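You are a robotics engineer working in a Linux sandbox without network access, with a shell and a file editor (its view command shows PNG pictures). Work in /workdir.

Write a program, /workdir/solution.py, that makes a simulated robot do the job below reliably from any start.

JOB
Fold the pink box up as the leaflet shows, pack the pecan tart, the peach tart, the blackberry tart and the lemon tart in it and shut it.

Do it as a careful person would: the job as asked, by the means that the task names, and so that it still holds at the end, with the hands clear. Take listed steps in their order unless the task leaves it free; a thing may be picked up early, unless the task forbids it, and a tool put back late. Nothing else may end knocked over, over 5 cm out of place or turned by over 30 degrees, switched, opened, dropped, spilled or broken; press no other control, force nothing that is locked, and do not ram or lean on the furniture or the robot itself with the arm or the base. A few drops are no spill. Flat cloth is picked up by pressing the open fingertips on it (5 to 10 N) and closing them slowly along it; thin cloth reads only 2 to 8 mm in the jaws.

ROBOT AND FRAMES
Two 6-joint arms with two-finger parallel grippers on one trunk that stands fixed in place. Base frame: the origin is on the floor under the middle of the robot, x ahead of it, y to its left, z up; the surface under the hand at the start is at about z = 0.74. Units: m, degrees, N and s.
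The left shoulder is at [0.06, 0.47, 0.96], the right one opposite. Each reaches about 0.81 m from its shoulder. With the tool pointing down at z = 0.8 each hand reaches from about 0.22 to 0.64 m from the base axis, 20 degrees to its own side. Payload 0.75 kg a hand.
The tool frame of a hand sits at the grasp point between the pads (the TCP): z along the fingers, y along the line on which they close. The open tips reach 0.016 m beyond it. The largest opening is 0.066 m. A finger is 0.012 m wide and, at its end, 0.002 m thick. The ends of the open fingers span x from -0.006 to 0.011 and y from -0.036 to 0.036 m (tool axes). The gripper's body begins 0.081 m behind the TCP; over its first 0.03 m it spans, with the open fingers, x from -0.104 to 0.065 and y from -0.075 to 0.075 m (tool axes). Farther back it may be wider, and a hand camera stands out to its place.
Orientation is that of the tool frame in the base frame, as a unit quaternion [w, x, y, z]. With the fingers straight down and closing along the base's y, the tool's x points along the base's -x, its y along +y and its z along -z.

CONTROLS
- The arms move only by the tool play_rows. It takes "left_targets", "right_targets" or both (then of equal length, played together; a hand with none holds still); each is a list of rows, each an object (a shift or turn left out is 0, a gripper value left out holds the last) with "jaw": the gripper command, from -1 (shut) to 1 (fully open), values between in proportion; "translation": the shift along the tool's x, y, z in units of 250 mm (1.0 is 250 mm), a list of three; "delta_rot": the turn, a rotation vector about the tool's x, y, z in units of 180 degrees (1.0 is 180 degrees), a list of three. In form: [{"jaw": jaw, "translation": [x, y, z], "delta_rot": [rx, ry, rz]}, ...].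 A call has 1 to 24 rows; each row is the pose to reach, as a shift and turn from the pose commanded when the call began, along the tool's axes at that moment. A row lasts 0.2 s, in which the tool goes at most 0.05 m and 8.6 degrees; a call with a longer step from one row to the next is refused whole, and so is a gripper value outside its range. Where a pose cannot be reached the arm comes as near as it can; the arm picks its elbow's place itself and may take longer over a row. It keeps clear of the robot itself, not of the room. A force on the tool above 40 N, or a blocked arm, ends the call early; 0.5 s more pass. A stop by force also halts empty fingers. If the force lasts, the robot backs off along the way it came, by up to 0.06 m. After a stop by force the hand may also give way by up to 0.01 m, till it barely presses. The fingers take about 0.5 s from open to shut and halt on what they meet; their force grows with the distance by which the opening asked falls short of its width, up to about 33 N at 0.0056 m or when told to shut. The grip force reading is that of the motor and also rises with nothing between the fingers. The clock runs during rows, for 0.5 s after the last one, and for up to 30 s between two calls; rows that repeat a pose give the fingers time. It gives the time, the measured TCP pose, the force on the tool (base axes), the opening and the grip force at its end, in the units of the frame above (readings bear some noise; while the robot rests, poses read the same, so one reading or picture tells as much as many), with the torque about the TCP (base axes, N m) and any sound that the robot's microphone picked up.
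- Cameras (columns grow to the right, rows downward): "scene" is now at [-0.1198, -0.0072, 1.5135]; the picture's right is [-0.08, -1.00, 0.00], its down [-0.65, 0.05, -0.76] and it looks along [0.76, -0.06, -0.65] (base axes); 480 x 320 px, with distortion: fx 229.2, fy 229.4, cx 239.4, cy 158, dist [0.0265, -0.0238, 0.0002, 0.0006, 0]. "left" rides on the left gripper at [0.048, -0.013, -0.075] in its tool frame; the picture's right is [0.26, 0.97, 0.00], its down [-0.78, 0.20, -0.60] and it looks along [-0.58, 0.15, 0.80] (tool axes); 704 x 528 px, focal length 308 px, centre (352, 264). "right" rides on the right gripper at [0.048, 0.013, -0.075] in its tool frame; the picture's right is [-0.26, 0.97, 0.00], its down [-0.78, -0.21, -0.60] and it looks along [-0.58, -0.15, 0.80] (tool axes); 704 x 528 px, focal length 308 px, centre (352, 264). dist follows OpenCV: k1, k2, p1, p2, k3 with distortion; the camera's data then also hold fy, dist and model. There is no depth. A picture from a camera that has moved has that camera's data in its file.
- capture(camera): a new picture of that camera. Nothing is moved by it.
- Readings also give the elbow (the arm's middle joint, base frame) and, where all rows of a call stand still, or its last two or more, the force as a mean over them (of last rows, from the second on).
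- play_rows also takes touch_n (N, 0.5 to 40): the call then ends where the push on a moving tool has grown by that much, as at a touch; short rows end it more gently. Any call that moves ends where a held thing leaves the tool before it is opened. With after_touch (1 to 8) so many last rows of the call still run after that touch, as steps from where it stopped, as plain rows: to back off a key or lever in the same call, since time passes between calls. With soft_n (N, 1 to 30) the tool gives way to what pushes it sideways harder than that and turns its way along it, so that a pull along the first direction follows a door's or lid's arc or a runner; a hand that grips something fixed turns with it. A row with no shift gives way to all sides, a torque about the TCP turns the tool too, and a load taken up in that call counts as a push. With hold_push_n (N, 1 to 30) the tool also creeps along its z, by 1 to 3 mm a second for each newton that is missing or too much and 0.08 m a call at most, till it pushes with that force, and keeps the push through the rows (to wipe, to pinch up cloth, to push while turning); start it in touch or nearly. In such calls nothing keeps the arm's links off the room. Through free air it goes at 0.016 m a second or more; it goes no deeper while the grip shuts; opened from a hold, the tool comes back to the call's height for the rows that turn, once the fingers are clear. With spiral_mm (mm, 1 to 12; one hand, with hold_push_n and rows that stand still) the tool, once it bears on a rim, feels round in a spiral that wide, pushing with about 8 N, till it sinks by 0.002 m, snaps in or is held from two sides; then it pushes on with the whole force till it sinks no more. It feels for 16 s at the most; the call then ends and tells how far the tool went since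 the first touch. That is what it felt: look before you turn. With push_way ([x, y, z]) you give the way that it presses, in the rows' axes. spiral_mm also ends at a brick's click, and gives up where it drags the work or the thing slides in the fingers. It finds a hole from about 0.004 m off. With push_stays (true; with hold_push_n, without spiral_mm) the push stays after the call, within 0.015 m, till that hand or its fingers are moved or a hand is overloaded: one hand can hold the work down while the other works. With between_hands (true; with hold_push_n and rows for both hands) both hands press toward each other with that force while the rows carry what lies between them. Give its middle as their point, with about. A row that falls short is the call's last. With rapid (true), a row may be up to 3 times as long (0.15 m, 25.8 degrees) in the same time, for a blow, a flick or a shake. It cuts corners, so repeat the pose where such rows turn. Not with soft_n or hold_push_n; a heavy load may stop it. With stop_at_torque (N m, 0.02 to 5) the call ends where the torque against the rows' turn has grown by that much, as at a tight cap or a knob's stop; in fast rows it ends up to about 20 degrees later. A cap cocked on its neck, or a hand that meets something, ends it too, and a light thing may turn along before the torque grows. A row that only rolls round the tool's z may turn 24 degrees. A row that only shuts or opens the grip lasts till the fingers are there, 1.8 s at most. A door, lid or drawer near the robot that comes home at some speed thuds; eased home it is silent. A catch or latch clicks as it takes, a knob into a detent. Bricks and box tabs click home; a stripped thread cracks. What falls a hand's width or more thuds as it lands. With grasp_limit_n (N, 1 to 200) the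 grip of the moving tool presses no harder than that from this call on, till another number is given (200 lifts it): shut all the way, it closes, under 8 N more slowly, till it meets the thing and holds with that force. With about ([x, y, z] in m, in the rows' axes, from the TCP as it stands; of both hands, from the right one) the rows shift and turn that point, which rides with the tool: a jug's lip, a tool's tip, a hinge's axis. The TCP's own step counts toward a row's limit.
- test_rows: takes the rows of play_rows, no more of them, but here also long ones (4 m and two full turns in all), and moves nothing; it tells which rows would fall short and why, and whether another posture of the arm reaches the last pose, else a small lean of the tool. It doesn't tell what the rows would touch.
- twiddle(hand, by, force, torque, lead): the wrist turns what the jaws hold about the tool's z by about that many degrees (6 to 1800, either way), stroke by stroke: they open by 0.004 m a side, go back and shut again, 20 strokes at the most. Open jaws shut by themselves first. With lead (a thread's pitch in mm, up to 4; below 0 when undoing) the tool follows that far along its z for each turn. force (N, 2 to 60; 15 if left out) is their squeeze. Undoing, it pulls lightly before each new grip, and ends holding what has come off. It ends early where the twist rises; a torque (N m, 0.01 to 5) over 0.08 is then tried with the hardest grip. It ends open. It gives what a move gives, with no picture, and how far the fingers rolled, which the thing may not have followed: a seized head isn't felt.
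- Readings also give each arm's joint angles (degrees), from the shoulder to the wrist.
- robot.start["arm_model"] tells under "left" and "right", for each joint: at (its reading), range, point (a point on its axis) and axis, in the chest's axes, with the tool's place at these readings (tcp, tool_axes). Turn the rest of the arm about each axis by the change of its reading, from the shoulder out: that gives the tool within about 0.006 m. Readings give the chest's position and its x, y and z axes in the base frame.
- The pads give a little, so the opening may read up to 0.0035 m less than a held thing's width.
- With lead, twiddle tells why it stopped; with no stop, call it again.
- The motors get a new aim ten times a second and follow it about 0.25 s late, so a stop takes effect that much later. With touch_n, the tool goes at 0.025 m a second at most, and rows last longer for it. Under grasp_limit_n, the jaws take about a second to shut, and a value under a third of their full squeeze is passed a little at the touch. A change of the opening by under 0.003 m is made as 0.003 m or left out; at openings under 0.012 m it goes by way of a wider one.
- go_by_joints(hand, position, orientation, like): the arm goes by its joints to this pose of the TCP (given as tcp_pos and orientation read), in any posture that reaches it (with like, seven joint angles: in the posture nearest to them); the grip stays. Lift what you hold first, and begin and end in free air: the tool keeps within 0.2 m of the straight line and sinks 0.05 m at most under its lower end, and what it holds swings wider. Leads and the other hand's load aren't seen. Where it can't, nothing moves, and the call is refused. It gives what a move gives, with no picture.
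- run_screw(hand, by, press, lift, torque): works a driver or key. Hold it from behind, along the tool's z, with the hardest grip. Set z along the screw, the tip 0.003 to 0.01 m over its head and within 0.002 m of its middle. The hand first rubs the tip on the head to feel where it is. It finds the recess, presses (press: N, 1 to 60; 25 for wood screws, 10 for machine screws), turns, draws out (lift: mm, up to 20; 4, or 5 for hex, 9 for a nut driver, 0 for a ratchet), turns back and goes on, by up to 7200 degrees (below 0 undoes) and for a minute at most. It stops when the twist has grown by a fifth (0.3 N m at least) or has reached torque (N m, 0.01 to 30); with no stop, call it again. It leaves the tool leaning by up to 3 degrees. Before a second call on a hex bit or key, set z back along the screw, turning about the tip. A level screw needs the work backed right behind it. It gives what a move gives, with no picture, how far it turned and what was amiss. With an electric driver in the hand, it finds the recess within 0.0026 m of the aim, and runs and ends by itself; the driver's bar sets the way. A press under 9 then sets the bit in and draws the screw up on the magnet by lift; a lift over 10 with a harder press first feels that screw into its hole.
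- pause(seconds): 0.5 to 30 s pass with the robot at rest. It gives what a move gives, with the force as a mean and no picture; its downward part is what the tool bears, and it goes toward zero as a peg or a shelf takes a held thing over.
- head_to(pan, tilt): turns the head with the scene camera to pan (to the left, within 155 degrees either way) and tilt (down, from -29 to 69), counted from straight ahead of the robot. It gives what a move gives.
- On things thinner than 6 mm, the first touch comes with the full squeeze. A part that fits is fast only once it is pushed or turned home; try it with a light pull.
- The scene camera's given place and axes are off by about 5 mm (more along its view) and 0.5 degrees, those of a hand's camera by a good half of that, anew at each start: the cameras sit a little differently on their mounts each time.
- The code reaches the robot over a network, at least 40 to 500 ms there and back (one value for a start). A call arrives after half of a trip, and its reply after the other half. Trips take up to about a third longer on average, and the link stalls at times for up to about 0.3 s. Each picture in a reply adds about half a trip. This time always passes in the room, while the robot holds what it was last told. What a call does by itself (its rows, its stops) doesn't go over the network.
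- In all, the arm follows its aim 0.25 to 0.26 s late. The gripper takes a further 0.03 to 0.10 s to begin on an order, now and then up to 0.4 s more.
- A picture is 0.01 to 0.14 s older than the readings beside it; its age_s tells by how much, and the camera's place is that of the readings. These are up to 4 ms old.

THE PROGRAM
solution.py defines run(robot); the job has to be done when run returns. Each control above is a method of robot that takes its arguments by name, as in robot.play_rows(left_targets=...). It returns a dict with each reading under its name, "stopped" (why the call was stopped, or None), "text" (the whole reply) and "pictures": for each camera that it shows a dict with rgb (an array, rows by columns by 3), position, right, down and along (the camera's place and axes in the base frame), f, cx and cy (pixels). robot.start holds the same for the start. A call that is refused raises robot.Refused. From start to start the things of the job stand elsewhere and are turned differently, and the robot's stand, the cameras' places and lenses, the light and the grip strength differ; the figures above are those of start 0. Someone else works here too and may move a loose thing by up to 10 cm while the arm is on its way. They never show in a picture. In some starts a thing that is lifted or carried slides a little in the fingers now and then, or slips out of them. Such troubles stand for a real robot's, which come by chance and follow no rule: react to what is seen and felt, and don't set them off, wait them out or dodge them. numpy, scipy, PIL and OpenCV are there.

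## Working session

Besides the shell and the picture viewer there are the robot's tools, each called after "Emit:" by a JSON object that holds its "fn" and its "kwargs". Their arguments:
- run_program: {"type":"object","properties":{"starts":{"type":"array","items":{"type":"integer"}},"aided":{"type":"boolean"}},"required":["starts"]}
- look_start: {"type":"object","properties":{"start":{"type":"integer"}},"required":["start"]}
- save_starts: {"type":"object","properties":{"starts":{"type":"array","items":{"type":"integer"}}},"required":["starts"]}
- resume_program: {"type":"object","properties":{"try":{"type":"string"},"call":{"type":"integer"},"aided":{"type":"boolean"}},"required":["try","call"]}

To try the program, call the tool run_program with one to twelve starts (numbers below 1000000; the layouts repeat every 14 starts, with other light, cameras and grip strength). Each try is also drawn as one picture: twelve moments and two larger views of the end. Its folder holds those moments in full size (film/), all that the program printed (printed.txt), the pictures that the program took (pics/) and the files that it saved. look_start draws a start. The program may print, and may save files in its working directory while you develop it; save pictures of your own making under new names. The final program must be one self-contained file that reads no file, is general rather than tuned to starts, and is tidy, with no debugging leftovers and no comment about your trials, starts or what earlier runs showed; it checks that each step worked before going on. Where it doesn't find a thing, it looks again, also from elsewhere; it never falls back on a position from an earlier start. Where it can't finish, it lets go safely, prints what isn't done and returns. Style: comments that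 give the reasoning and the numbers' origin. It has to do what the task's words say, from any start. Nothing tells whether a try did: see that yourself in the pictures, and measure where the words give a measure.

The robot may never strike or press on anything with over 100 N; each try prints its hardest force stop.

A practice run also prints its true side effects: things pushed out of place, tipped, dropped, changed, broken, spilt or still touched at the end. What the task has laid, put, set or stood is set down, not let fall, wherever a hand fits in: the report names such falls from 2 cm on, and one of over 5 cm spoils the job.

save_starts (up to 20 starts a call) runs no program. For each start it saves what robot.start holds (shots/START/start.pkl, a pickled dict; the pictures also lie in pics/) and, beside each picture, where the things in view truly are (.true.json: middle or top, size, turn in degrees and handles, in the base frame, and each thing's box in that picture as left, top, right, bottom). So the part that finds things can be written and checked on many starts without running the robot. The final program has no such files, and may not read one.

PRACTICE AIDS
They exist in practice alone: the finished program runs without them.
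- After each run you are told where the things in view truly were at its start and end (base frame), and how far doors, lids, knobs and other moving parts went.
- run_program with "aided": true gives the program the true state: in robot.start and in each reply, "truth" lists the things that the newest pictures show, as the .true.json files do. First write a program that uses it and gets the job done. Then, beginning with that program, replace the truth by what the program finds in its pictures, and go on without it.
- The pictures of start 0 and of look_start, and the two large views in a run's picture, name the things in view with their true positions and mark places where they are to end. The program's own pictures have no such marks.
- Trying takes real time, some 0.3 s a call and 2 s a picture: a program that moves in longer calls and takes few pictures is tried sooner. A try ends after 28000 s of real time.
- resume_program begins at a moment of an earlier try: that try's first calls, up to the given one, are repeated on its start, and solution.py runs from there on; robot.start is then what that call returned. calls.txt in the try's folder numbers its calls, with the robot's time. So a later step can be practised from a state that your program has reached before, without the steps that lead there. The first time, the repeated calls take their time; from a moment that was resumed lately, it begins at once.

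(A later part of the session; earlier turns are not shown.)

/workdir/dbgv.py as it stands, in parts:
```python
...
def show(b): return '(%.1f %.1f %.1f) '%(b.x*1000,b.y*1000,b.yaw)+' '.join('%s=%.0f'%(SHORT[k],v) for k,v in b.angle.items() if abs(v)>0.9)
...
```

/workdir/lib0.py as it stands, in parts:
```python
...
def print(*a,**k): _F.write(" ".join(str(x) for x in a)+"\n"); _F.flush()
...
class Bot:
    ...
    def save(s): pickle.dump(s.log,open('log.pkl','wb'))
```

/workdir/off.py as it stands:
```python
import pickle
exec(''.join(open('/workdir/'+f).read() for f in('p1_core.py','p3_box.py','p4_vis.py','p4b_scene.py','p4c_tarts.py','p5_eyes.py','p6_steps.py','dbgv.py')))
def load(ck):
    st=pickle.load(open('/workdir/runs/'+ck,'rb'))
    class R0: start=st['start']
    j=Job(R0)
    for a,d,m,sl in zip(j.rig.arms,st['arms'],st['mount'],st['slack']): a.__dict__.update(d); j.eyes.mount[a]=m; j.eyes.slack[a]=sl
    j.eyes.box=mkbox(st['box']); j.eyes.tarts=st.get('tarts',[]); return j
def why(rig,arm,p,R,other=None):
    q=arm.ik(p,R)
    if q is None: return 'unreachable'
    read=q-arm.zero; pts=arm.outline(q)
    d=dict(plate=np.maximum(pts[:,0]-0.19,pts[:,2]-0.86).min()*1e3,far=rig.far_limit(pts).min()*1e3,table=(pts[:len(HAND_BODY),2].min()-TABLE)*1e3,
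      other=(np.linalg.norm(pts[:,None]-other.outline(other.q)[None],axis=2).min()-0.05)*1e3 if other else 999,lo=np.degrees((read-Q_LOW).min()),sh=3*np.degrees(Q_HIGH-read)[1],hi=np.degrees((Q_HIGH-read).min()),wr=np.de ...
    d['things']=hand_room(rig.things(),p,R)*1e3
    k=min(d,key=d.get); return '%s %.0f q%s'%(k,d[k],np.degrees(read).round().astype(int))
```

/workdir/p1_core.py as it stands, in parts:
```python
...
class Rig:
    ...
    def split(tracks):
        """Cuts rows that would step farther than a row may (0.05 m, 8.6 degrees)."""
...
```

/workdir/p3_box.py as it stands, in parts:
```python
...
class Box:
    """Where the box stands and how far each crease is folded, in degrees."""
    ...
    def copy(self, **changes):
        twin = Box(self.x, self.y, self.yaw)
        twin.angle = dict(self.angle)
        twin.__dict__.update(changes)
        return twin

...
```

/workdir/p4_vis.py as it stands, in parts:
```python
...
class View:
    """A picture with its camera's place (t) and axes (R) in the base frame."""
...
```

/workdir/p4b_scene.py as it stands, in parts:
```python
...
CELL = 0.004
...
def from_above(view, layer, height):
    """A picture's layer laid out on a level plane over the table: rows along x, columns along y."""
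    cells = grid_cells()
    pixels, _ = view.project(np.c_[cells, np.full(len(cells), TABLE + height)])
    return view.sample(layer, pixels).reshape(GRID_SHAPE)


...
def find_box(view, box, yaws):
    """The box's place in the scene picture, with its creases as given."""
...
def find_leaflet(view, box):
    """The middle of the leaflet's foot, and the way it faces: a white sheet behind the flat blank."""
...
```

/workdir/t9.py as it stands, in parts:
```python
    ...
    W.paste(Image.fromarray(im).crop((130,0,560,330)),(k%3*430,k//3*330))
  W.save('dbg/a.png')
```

Emit:
{"fn": "run_program", "kwargs": {"starts": [1,12,3,4,7,13], "aided": true}}

```text
start 1: the program ran to its end; ended at 8 s after 7 calls; force stops 0; side effects: none; picture: runs/067_start1/film.png
truly, at the start (base frame, m): pink box middle [0.434, 0.19, 0.741], turned -159.0 degrees; pecan tart middle [0.645, -0.215, 0.755], turned -143.0 degrees; pink box inside top [0.435, 0.189, 0.743], turned -159.0 degrees; peach tart middle [0.58, -0.264, 0.755], turned -106.0 degrees; blackberry tart middle [0.699, -0.287, 0.755], turned -69.0 degrees; lemon tart middle [0.634, -0.336, 0.755], turned -32.0 degrees; pink box right back ear middle [0.378, 0.054, 0.741], turned to 0.0 degrees (shut 90.0, open 0.0); pink box right side middle [0.339, 0.153, 0.741], turned to -0.0 degrees (shut 90.0, open 0.0); pink box back wall middle [0.473, 0.091, 0.741], turned to -0.0 degrees (shut 90.0, open 0.0); pink box right lid wing middle [0.426, -0.041, 0.741], turned to 0.0 degrees (shut 90.0, open 0.0); pink box right front ear middle [0.3, 0.253, 0.741], turned to -0.0 degrees (shut 90.0, open 0.0); pink box lid middle [0.511, -0.004, 0.741], turned to 0.0 degrees (shut 90.0, open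 0.0); pink box front wall middle [0.395, 0.29, 0.741], turned to -0.0 degrees (shut 90.0, open 0.0); pink box left back ear middle [0.568, 0.128, 0.741], turned to 0.0 degrees (shut 90.0, open 0.0); pink box wall top middle [0.384, 0.317, 0.741], turned to -0.0 degrees (shut 90.0, open 0.0); pink box left side middle [0.529, 0.228, 0.741], turned to -0.0 degrees (shut 90.0, open 0.0)
truly, at the end (base frame, m): pink box middle [0.434, 0.19, 0.741], turned -159.0 degrees; pecan tart middle [0.645, -0.215, 0.755], turned -143.0 degrees; pink box inside top [0.435, 0.189, 0.743], turned -159.0 degrees; peach tart middle [0.58, -0.264, 0.755], turned -106.0 degrees; blackberry tart middle [0.699, -0.287, 0.755], turned -69.0 degrees; lemon tart middle [0.634, -0.336, 0.755], turned -32.0 degrees; pink box inner wall middle [0.374, 0.344, 0.741], turned to 0.0 degrees (shut 90.0, open 0.0); pink box wall top middle [0.384, 0.317, 0.741], turned to -0.0 degrees (shut 90.0, open 0.0); pink box front wall middle [0.395, 0.29, 0.741], turned to -0.0 degrees (shut 90.0, open 0.0); pink box right front ear middle [0.3, 0.253, 0.741], turned to -0.0 degrees (shut 90.0, open 0.0); pink box left front ear middle [0.49, 0.328, 0.741], turned to -0.0 degrees (shut 90.0, open 0.0); pink box right side middle [0.339, 0.153, 0.741], turned to -0.0 degrees (shut 90.0, open 0.0); pink box left side middle [0.529, 0.228, 0.741], turned to -0.0 degrees (shut 90.0, open 0.0); small baking sheet middle [0.639, -0.275, 0.744], turned -143.0 degrees
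truly, parts that move: pink box right back ear turns from 90 (shut) to 0 (open) degrees: 0 at the start, 0 to 0 on the way, 0 at the end; pink box right side turns from 90 (shut) to 0 (open) degrees: -0 at the start, -0 to -0 on the way, -0 at the end; pink box back wall turns from 90 (shut) to 0 (open) degrees: -0 at the start, -0 to -0 on the way, -0 at the end; pink box right lid wing turns from 90 (shut) to 0 (open) degrees: 0 at the start, 0 to 0 on the way, 0 at the end; pink box right front ear turns from 90 (shut) to 0 (open) degrees: -0 at the start, -0 to -0 on the way, -0 at the end; pink box lid turns from 90 (shut) to 0 (open) degrees: 0 at the start, 0 to 0 on the way, 0 at the end; pink box front wall turns from 90 (shut) to 0 (open) degrees: -0 at the start, -0 to -0 on the way, -0 at the end; pink box left back ear turns from 90 (shut) to 0 (open) degrees: 0 at the start, 0 to 0 on the way, 0 at the end

start 12: the program ran to its end; ended at 8 s after 7 calls; force stops 0; side effects: none; picture: runs/067_start12/film.png
truly, at the start (base frame, m): pink box middle [0.474, 0.147, 0.741], turned 179.0 degrees; pecan tart middle [0.546, -0.257, 0.755], turned -116.0 degrees; pink box inside top [0.474, 0.146, 0.743], turned 179.0 degrees; peach tart middle [0.511, -0.331, 0.755], turned -79.0 degrees; blackberry tart middle [0.627, -0.295, 0.755], turned -42.0 degrees; lemon tart middle [0.592, -0.369, 0.755], turned -5.0 degrees; pink box right back ear middle [0.37, 0.042, 0.741], turned to 0.0 degrees (shut 90.0, open 0.0); pink box right lid wing middle [0.378, -0.064, 0.741], turned to 0.0 degrees (shut 90.0, open 0.0); pink box right side middle [0.372, 0.149, 0.741], turned to -0.0 degrees (shut 90.0, open 0.0); pink box back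 wall middle [0.472, 0.04, 0.741], turned to -0.0 degrees (shut 90.0, open 0.0); pink box lid middle [0.47, -0.062, 0.741], turned to 0.0 degrees (shut 90.0, open 0.0); pink box lid flap middle [0.468, -0.159, 0.741], turned to 0.0 degrees (shut 90.0, open 0.0); small baking sheet middle [0.569, -0.313, 0.744], turned -116.0 degrees; pink box left back ear middle [0.574, 0.039, 0.741], turned to 0.0 degrees (shut 90.0, open 0.0); pink box right front ear middle [0.374, 0.257, 0.741], turned to -0.0 degrees (shut 90.0, open 0.0); pink box left lid wing middle [0.562, -0.067, 0.741], turned to 0.0 degrees (shut 90.0, open 0.0)
truly, at the end (base frame, m): pink box middle [0.474, 0.147, 0.741], turned 179.0 degrees; pecan tart middle [0.546, -0.257, 0.755], turned -116.0 degrees; pink box inside top [0.474, 0.146, 0.743], turned 179.0 degrees; peach tart middle [0.511, -0.331, 0.755], turned -79.0 degrees; blackberry tart middle [0.627, -0.295, 0.755], turned -42.0 degrees; lemon tart middle [0.592, -0.369, 0.755], turned -5.0 degrees; pink box right front ear middle [0.374, 0.257, 0.741], turned to -0.0 degrees (shut 90.0, open 0.0); pink box inner wall middle [0.477, 0.312, 0.741], turned to 0.0 degrees (shut 90.0, open 0.0); pink box wall top middle [0.476, 0.283, 0.741], turned to -0.0 degrees (shut 90.0, open 0.0); pink box front wall middle [0.476, 0.255, 0.741], turned to -0.0 degrees (shut 90.0, open 0.0); small baking sheet middle [0.569, -0.313, 0.744], turned -116.0 degrees; pink box right side middle [0.372, 0.149, 0.741], turned to -0.0 degrees (shut 90.0, open 0.0); pink box left front ear middle [0.578, 0.253, 0.741], turned to -0.0 degrees (shut 90.0, open 0.0); pink box lid flap middle [0.468, -0.159, 0.741], turned to 0.0 degrees (shut 90.0, open 0.0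)
truly, parts that move: pink box right back ear turns from 90 (shut) to 0 (open) degrees: 0 at the start, 0 to 0 on the way, 0 at the end; pink box right lid wing turns from 90 (shut) to 0 (open) degrees: 0 at the start, 0 to 0 on the way, 0 at the end; pink box right side turns from 90 (shut) to 0 (open) degrees: -0 at the start, -0 to -0 on the way, -0 at the end; pink box back wall turns from 90 (shut) to 0 (open) degrees: -0 at the start, -0 to -0 on the way, -0 at the end; pink box lid turns from 90 (shut) to 0 (open) degrees: 0 at the start, 0 to 0 on the way, 0 at the end; pink box lid flap turns from 90 (shut) to 0 (open) degrees: 0 at the start, 0 to 0 on the way, 0 at the end; pink box left back ear turns from 90 (shut) to 0 (open) degrees: 0 at the start, 0 to 0 on the way, 0 at the end; pink box right front ear turns from 90 (shut) to 0 (open) degrees: -0 at the start, -0 to -0 on the way, -0 at the end

start 3: the program ran to its end; ended at 10 s after 7 calls; force stops 0; side effects: none; picture: runs/067_start3/film.png
truly, at the start (base frame, m): pink box middle [0.469, 0.258, 0.741], turned 24.0 degrees; pecan tart middle [0.511, -0.235, 0.755], turned -88.0 degrees; pink box inside top [0.468, 0.26, 0.743], turned 24.0 degrees; peach tart middle [0.514, -0.317, 0.755], turned -51.0 degrees; blackberry tart middle [0.601, -0.231, 0.755], turned -14.0 degrees; lemon tart middle [0.604, -0.313, 0.755], turned 23.0 degrees; small baking sheet middle [0.558, -0.274, 0.744], turned -88.0 degrees; pink box left front ear middle [0.419, 0.119, 0.741], turned to -0.0 degrees (shut 90.0, open 0.0); pink box left side middle [0.375, 0.217, 0.741], turned to -0.0 degrees (shut 90.0, open 0.0); pink box front wall middle [0.512, 0.16, 0.741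], turned to -0.0 degrees (shut 90.0, open 0.0); pink box wall top middle [0.524, 0.134, 0.741], turned to -0.0 degrees (shut 90.0, open 0.0); pink box left back ear middle [0.333, 0.315, 0.741], turned to 0.0 degrees (shut 90.0, open 0.0); pink box inner wall middle [0.535, 0.108, 0.741], turned to 0.0 degrees (shut 90.0, open 0.0)
truly, at the end (base frame, m): pink box middle [0.469, 0.258, 0.741], turned 24.0 degrees; pecan tart middle [0.511, -0.235, 0.755], turned -88.0 degrees; pink box inside top [0.468, 0.26, 0.743], turned 24.0 degrees; peach tart middle [0.514, -0.317, 0.755], turned -51.0 degrees; blackberry tart middle [0.601, -0.231, 0.755], turned -14.0 degrees; lemon tart middle [0.604, -0.313, 0.755], turned 23.0 degrees; pink box left lid wing middle [0.3, 0.416, 0.741], turned to 0.0 degrees (shut 90.0, open 0.0); pink box lid middle [0.385, 0.45, 0.741], turned to -0.0 degrees (shut 90.0, open 0.0); pink box lid flap middle [0.346, 0.539, 0.741], turned to 0.0 degrees (shut 90.0, open 0.0); pink box back wall middle [0.426, 0.356, 0.741], turned to -0.0 degrees (shut 90.0, open 0.0); pink box left back ear middle [0.333, 0.315, 0.741], turned to 0.0 degrees (shut 90.0, open 0.0); pink box right lid wing middle [0.467, 0.49, 0.741], turned to 0.0 degrees (shut 90.0, open 0.0); pink box right back ear middle [0.519, 0.397, 0.741], turned to 0.0 degrees (shut 90.0, open 0.0); pink box left side middle [0.375, 0.217, 0.741], turned to -0.0 degrees (shut 90.0, open 0.0); pink box right side middle [0.563, 0.299, 0.741], turned to -0.0 degrees (shut 90.0, open 0.0); small baking sheet middle [0.558, -0.274, 0.744], turned -88.0 degrees
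truly, parts that move: pink box left front ear turns from 90 (shut) to 0 (open) degrees: -0 at the start, -0 to -0 on the way, -0 at the end; pink box left side turns from 90 (shut) to 0 (open) degrees: -0 at the start, -0 to -0 on the way, -0 at the end; pink box front wall turns from 90 (shut) to 0 (open) degrees: -0 at the start, -0 to -0 on the way, -0 at the end; pink box wall top turns from 90 (shut) to 0 (open) degrees: -0 at the start, -0 to -0 on the way, -0 at the end; pink box left back ear turns from 90 (shut) to 0 (open) degrees: 0 at the start, 0 to 0 on the way, 0 at the end; pink box inner wall turns from 90 (shut) to 0 (open) degrees: 0 at the start, 0 to 0 on the way, 0 at the end; pink box back wall turns from 90 (shut) to 0 (open) degrees: -0 at the start, -0 to -0 on the way, -0 at the end; pink box left lid wing turns from 90 (shut) to 0 (open) degrees: 0 at the start, 0 to 0 on the way, 0 at the end

start 4: the program ran to its end; ended at 9 s after 7 calls; force stops 0; side effects: none; picture: runs/067_start4/film.png
truly, at the start (base frame, m): pink box middle [0.392, 0.07, 0.741], turned -31.0 degrees; pecan tart middle [0.587, -0.27, 0.755], turned 166.0 degrees; pink box inside top [0.393, 0.072, 0.743], turned -31.0 degrees; peach tart middle [0.508, -0.251, 0.755], turned -157.0 degrees; blackberry tart middle [0.566, -0.358, 0.755], turned -120.0 degrees; lemon tart middle [0.486, -0.338, 0.755], turned -83.0 degrees; pink box left front ear middle [0.249, 0.031, 0.741], turned to -0.0 degrees (shut 90.0, open 0.0); pink box front wall middle [0.337, -0.022, 0.741], turned to -0.0 degrees (shut 90.0, open 0.0); small baking sheet middle [0.537, -0.304, 0.744], turned 166.0 degrees; pink box wall top middle [0.322, -0.046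, 0.741], turned to -0.0 degrees (shut 90.0, open 0.0); pink box inner wall middle [0.307, -0.071, 0.741], turned to 0.0 degrees (shut 90.0, open 0.0); pink box left side middle [0.305, 0.123, 0.741], turned to -0.0 degrees (shut 90.0, open 0.0); pink box right front ear middle [0.424, -0.075, 0.741], turned to -0.0 degrees (shut 90.0, open 0.0); pink box right side middle [0.48, 0.017, 0.741], turned to -0.0 degrees (shut 90.0, open 0.0); pink box left back ear middle [0.36, 0.214, 0.741], turned to 0.0 degrees (shut 90.0, open 0.0); pink box back wall middle [0.448, 0.162, 0.741], turned to -0.0 degrees (shut 90.0, open 0.0)
truly, at the end (base frame, m): pink box middle [0.392, 0.07, 0.741], turned -31.0 degrees; pecan tart middle [0.587, -0.27, 0.755], turned 166.0 degrees; pink box inside top [0.393, 0.072, 0.743], turned -31.0 degrees; peach tart middle [0.508, -0.251, 0.755], turned -157.0 degrees; blackberry tart middle [0.566, -0.358, 0.755], turned -120.0 degrees; lemon tart middle [0.486, -0.338, 0.755], turned -83.0 degrees; pink box left lid wing middle [0.424, 0.299, 0.741], turned to 0.0 degrees (shut 90.0, open 0.0); pink box left back ear middle [0.36, 0.214, 0.741], turned to 0.0 degrees (shut 90.0, open 0.0); pink box lid flap middle [0.551, 0.332, 0.741], turned to 0.0 degrees (shut 90.0, open 0.0); small baking sheet middle [0.537, -0.304, 0.744], turned 166.0 degrees; pink box lid middle [0.501, 0.249, 0.741], turned to 0.0 degrees (shut 90.0, open 0.0); pink box back wall middle [0.448, 0.162, 0.741], turned to -0.0 degrees (shut 90.0, open 0.0); pink box left side middle [0.305, 0.123, 0.741], turned to -0.0 degrees (shut 90.0, open 0.0); pink box right lid wing middle [0.581, 0.204, 0.741], turned to 0.0 degrees (shut 90.0, open 0.0)
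truly, parts that move: pink box left front ear turns from 90 (shut) to 0 (open) degrees: -0 at the start, -0 to -0 on the way, -0 at the end; pink box front wall turns from 90 (shut) to 0 (open) degrees: -0 at the start, -0 to -0 on the way, -0 at the end; pink box wall top turns from 90 (shut) to 0 (open) degrees: -0 at the start, -0 to -0 on the way, -0 at the end; pink box inner wall turns from 90 (shut) to 0 (open) degrees: 0 at the start, 0 to 0 on the way, 0 at the end; pink box left side turns from 90 (shut) to 0 (open) degrees: -0 at the start, -0 to -0 on the way, -0 at the end; pink box right front ear turns from 90 (shut) to 0 (open) degrees: -0 at the start, -0 to -0 on the way, -0 at the end; pink box right side turns from 90 (shut) to 0 (open) degrees: -0 at the start, -0 to -0 on the way, -0 at the end; pink box left back ear turns from 90 (shut) to 0 (open) degrees: 0 at the start, 0 to 0 on the way, 0 at the end

start 7: the program ran to its end; ended at 9 s after 7 calls; force stops 0; side effects: none; picture: runs/067_start7/film.png
truly, at the start (base frame, m): pink box middle [0.421, 0.044, 0.741], turned 46.0 degrees; pecan tart middle [0.345, -0.341, 0.755], turned -8.0 degrees; pink box inside top [0.42, 0.046, 0.743], turned 46.0 degrees; peach tart middle [0.426, -0.352, 0.755], turned 29.0 degrees; blackberry tart middle [0.357, -0.252, 0.755], turned 66.0 degrees; lemon tart middle [0.438, -0.263, 0.755], turned 103.0 degrees; pink box left back ear middle [0.273, 0.045, 0.741], turned to 0.0 degrees (shut 90.0, open 0.0); pink box left side middle [0.35, -0.029, 0.741], turned to 0.0 degrees (shut 90.0, open 0.0); pink box back wall middle [0.344, 0.119, 0.741], turned to -0.0 degrees (shut 90.0, open 0.0); pink box left lid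 wing middle [0.204, 0.125, 0.741], turned to 0.0 degrees (shut 90.0, open 0.0); pink box left front ear middle [0.428, -0.104, 0.741], turned to -0.0 degrees (shut 90.0, open 0.0); pink box lid middle [0.27, 0.189, 0.741], turned to -0.0 degrees (shut 90.0, open 0.0); pink box front wall middle [0.498, -0.03, 0.741], turned to -0.0 degrees (shut 90.0, open 0.0); small baking sheet middle [0.392, -0.302, 0.744], turned -8.0 degrees; pink box wall top middle [0.519, -0.05, 0.741], turned to -0.0 degrees (shut 90.0, open 0.0); pink box right back ear middle [0.415, 0.192, 0.741], turned to 0.0 degrees (shut 90.0, open 0.0)
truly, at the end (base frame, m): pink box middle [0.421, 0.044, 0.741], turned 46.0 degrees; pecan tart middle [0.345, -0.341, 0.755], turned -8.0 degrees; pink box inside top [0.42, 0.046, 0.743], turned 46.0 degrees; peach tart middle [0.426, -0.352, 0.755], turned 29.0 degrees; blackberry tart middle [0.357, -0.252, 0.755], turned 66.0 degrees; lemon tart middle [0.438, -0.263, 0.755], turned 103.0 degrees; small baking sheet middle [0.392, -0.302, 0.744], turned -8.0 degrees; pink box right lid wing middle [0.331, 0.258, 0.741], turned to 0.0 degrees (shut 90.0, open 0.0); pink box lid flap middle [0.2, 0.257, 0.741], turned to -0.0 degrees (shut 90.0, open 0.0); pink box lid middle [0.27, 0.189, 0.741], turned to -0.0 degrees (shut 90.0, open 0.0); pink box right back ear middle [0.415, 0.192, 0.741], turned to 0.0 degrees (shut 90.0, open 0.0); pink box back wall middle [0.344, 0.119, 0.741], turned to -0.0 degrees (shut 90.0, open 0.0); pink box left lid wing middle [0.204, 0.125, 0.741], turned to 0.0 degrees (shut 90.0, open 0.0); pink box left front ear middle [0.428, -0.104, 0.741], turned to -0.0 degrees (shut 90.0, open 0.0); pink box right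 side middle [0.492, 0.118, 0.741], turned to -0.0 degrees (shut 90.0, open 0.0)
truly, parts that move: pink box left back ear turns from 90 (shut) to 0 (open) degrees: 0 at the start, 0 to 0 on the way, 0 at the end; pink box left side turns from 90 (shut) to 0 (open) degrees: 0 at the start, 0 to 0 on the way, 0 at the end; pink box back wall turns from 90 (shut) to 0 (open) degrees: -0 at the start, -0 to -0 on the way, -0 at the end; pink box left lid wing turns from 90 (shut) to 0 (open) degrees: 0 at the start, 0 to 0 on the way, 0 at the end; pink box left front ear turns from 90 (shut) to 0 (open) degrees: -0 at the start, -0 to -0 on the way, -0 at the end; pink box lid turns from 90 (shut) to 0 (open) degrees: -0 at the start, -0 to -0 on the way, -0 at the end; pink box front wall turns from 90 (shut) to 0 (open) degrees: -0 at the start, -0 to -0 on the way, -0 at the end; pink box wall top turns from 90 (shut) to 0 (open) degrees: -0 at the start, -0 to -0 on the way, -0 at the end

start 13: the program ran to its end; ended at 9 s after 7 calls; force stops 0; side effects: none; picture: runs/067_start13/film.png
truly, at the start (base frame, m): pink box middle [0.35, 0.053, 0.741], turned 4.0 degrees; pecan tart middle [0.443, -0.221, 0.755], turned -139.0 degrees; pink box inside top [0.35, 0.055, 0.743], turned 4.0 degrees; peach tart middle [0.381, -0.275, 0.755], turned -102.0 degrees; blackberry tart middle [0.501, -0.29, 0.755], turned -65.0 degrees; lemon tart middle [0.439, -0.343, 0.755], turned -28.0 degrees; small baking sheet middle [0.441, -0.282, 0.744], turned -139.0 degrees; pink box left side middle [0.248, 0.046, 0.741], turned to -0.0 degrees (shut 90.0, open 0.0); pink box left front ear middle [0.255, -0.061, 0.741], turned to -0.0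 degrees (shut 90.0, open 0.0); pink box front wall middle [0.357, -0.054, 0.741], turned to -0.0 degrees (shut 90.0, open 0.0); pink box wall top middle [0.359, -0.083, 0.741], turned to -0.0 degrees (shut 90.0, open 0.0); pink box inner wall middle [0.361, -0.111, 0.741], turned to 0.0 degrees (shut 90.0, open 0.0); pink box left back ear middle [0.24, 0.152, 0.741], turned to 0.0 degrees (shut 90.0, open 0.0); pink box back wall middle [0.342, 0.16, 0.741], turned to -0.0 degrees (shut 90.0, open 0.0); pink box right side middle [0.452, 0.06, 0.741], turned to -0.0 degrees (shut 90.0, open 0.0); pink box right front ear middle [0.459, -0.047, 0.741], turned to -0.0 degrees (shut 90.0, open 0.0)
truly, at the end (base frame, m): pink box middle [0.35, 0.053, 0.741], turned 4.0 degrees; pecan tart middle [0.443, -0.221, 0.755], turned -139.0 degrees; pink box inside top [0.35, 0.055, 0.743], turned 4.0 degrees; peach tart middle [0.381, -0.275, 0.755], turned -102.0 degrees; blackberry tart middle [0.501, -0.29, 0.755], turned -65.0 degrees; lemon tart middle [0.439, -0.343, 0.755], turned -28.0 degrees; pink box lid flap middle [0.328, 0.359, 0.741], turned to 0.0 degrees (shut 90.0, open 0.0); pink box lid middle [0.335, 0.262, 0.741], turned to 0.0 degrees (shut 90.0, open 0.0); small baking sheet middle [0.441, -0.282, 0.744], turned -139.0 degrees; pink box right lid wing middle [0.426, 0.272, 0.741], turned to 0.0 degrees (shut 90.0, open 0.0); pink box left lid wing middle [0.243, 0.259, 0.741], turned to 0.0 degrees (shut 90.0, open 0.0); pink box back wall middle [0.342, 0.16, 0.741], turned to -0.0 degrees (shut 90.0, open 0.0); pink box right back ear middle [0.444, 0.167, 0.741], turned to 0.0 degrees (shut 90.0, open 0.0); pink box left back ear middle [0.24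, 0.152, 0.741], turned to 0.0 degrees (shut 90.0, open 0.0); pink box inner wall middle [0.361, -0.111, 0.741], turned to 0.0 degrees (shut 90.0, open 0.0); pink box wall top middle [0.359, -0.083, 0.741], turned to -0.0 degrees (shut 90.0, open 0.0)
truly, parts that move: pink box left side turns from 90 (shut) to 0 (open) degrees: -0 at the start, -0 to -0 on the way, -0 at the end; pink box left front ear turns from 90 (shut) to 0 (open) degrees: -0 at the start, -0 to -0 on the way, -0 at the end; pink box front wall turns from 90 (shut) to 0 (open) degrees: -0 at the start, -0 to -0 on the way, -0 at the end; pink box wall top turns from 90 (shut) to 0 (open) degrees: -0 at the start, -0 to -0 on the way, -0 at the end; pink box inner wall turns from 90 (shut) to 0 (open) degrees: 0 at the start, 0 to 0 on the way, 0 at the end; pink box left back ear turns from 90 (shut) to 0 (open) degrees: 0 at the start, 0 to 0 on the way, 0 at the end; pink box back wall turns from 90 (shut) to 0 (open) degrees: -0 at the start, -0 to -0 on the way, -0 at the end; pink box right side turns from 90 (shut) to 0 (open) degrees: -0 at the start, -0 to -0 on the way, -0 at the end
```

```bash
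cd /workdir
cat > t11.py <<'E'
from off import *
import json,glob,sys
ims=[]
for f in sorted(glob.glob('runs/*/over*.pkl')):
    st=pickle.load(open(f,'rb')); v=View(st['pic']); d={t['name']:t for t in st['T'] or []}
    lf=d.get('leaflet'); n=f.split('/')[1][9:]
    box,sc=find_box(v,Box(0,0,0),np.arange(-180,180,5))
    foot,ax,s2=find_leaflet(v,box)
    print(n,show(box),'%.1f'%sc,'leaf',foot[:2].round(3),round(np.degrees(np.arctan2(ax[1,0],ax[0,0]))),'%.1f'%s2,'| true',lf and {k:v for k,v in lf.items() if k in('centre','size','turn','yaw','tilt')})
    im=np.dstack([from_above(v,v.rgb[...,c].astype('f4'),0) for c in range(3)]).astype('u1')[::-1,::-1].copy()
    def px(p): return (int(399-(p[1]+0.8)/CELL),int(299-(p[0]+0.1)/CELL))
    cv2.line(im,px(foot+0.19*ax[:,1]),px(foot-0.19*ax[:,1]),(0,255,0),1)
    for x in (0.2,0.4,0.6): cv2.line(im,px((x,0.76)),px((x,0.72)),(255,255,0),1)
    cv2.circle(im,px((0.43,0.2)),2,(0,0,255),-1); cv2.putText(im,str(n),(15,40),0,0.6,(255,255,0),2)
    ims.append(im[20:290,0:350])
ims+= [ims[0]*0]*(-len(ims)%4)
Image.fromarray(np.vstack([np.hstack(ims[k:k+4]) for k in range(0,len(ims),4)])).save('dbg/a.png')
E
python3 t11.py
```

```text
1 (440.0 196.0 -159.0)  4.5 leaf [0.628 0.232] 18 1.6 | true None
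1 (440.0 196.0 -159.0)  4.5 leaf [0.628 0.232] 18 1.6 | true None
12 (456.0 160.0 179.0)  3.4 leaf [0.68  0.128] -12 1.3 | true None
12 (456.0 156.0 179.0)  3.3 leaf [0.676 0.128] -12 1.3 | true None
13 (344.0 56.0 5.0)  3.8 leaf [0.64  0.104] 3 1.5 | true None
13 (344.0 56.0 5.0)  3.8 leaf [0.644 0.1  ] 3 1.5 | true None
3 (472.0 248.0 23.0)  3.9 leaf [0.64  0.192] 6 1.6 | true None
3 (472.0 248.0 23.0)  4.0 leaf [0.64  0.188] 6 1.6 | true None
4 (400.0 80.0 -31.0)  4.5 leaf [0.66  0.312] -6 1.5 | true None
4 (400.0 80.0 -31.0)  4.5 leaf [0.652 0.228] -6 1.5 | true None
7 (412.0 24.0 46.0)  2.1 leaf [0.608 0.112] -3 1.6 | true None
7 (420.0 28.0 46.0)  2.2 leaf [0.62  0.112] -3 1.6 | true None
```

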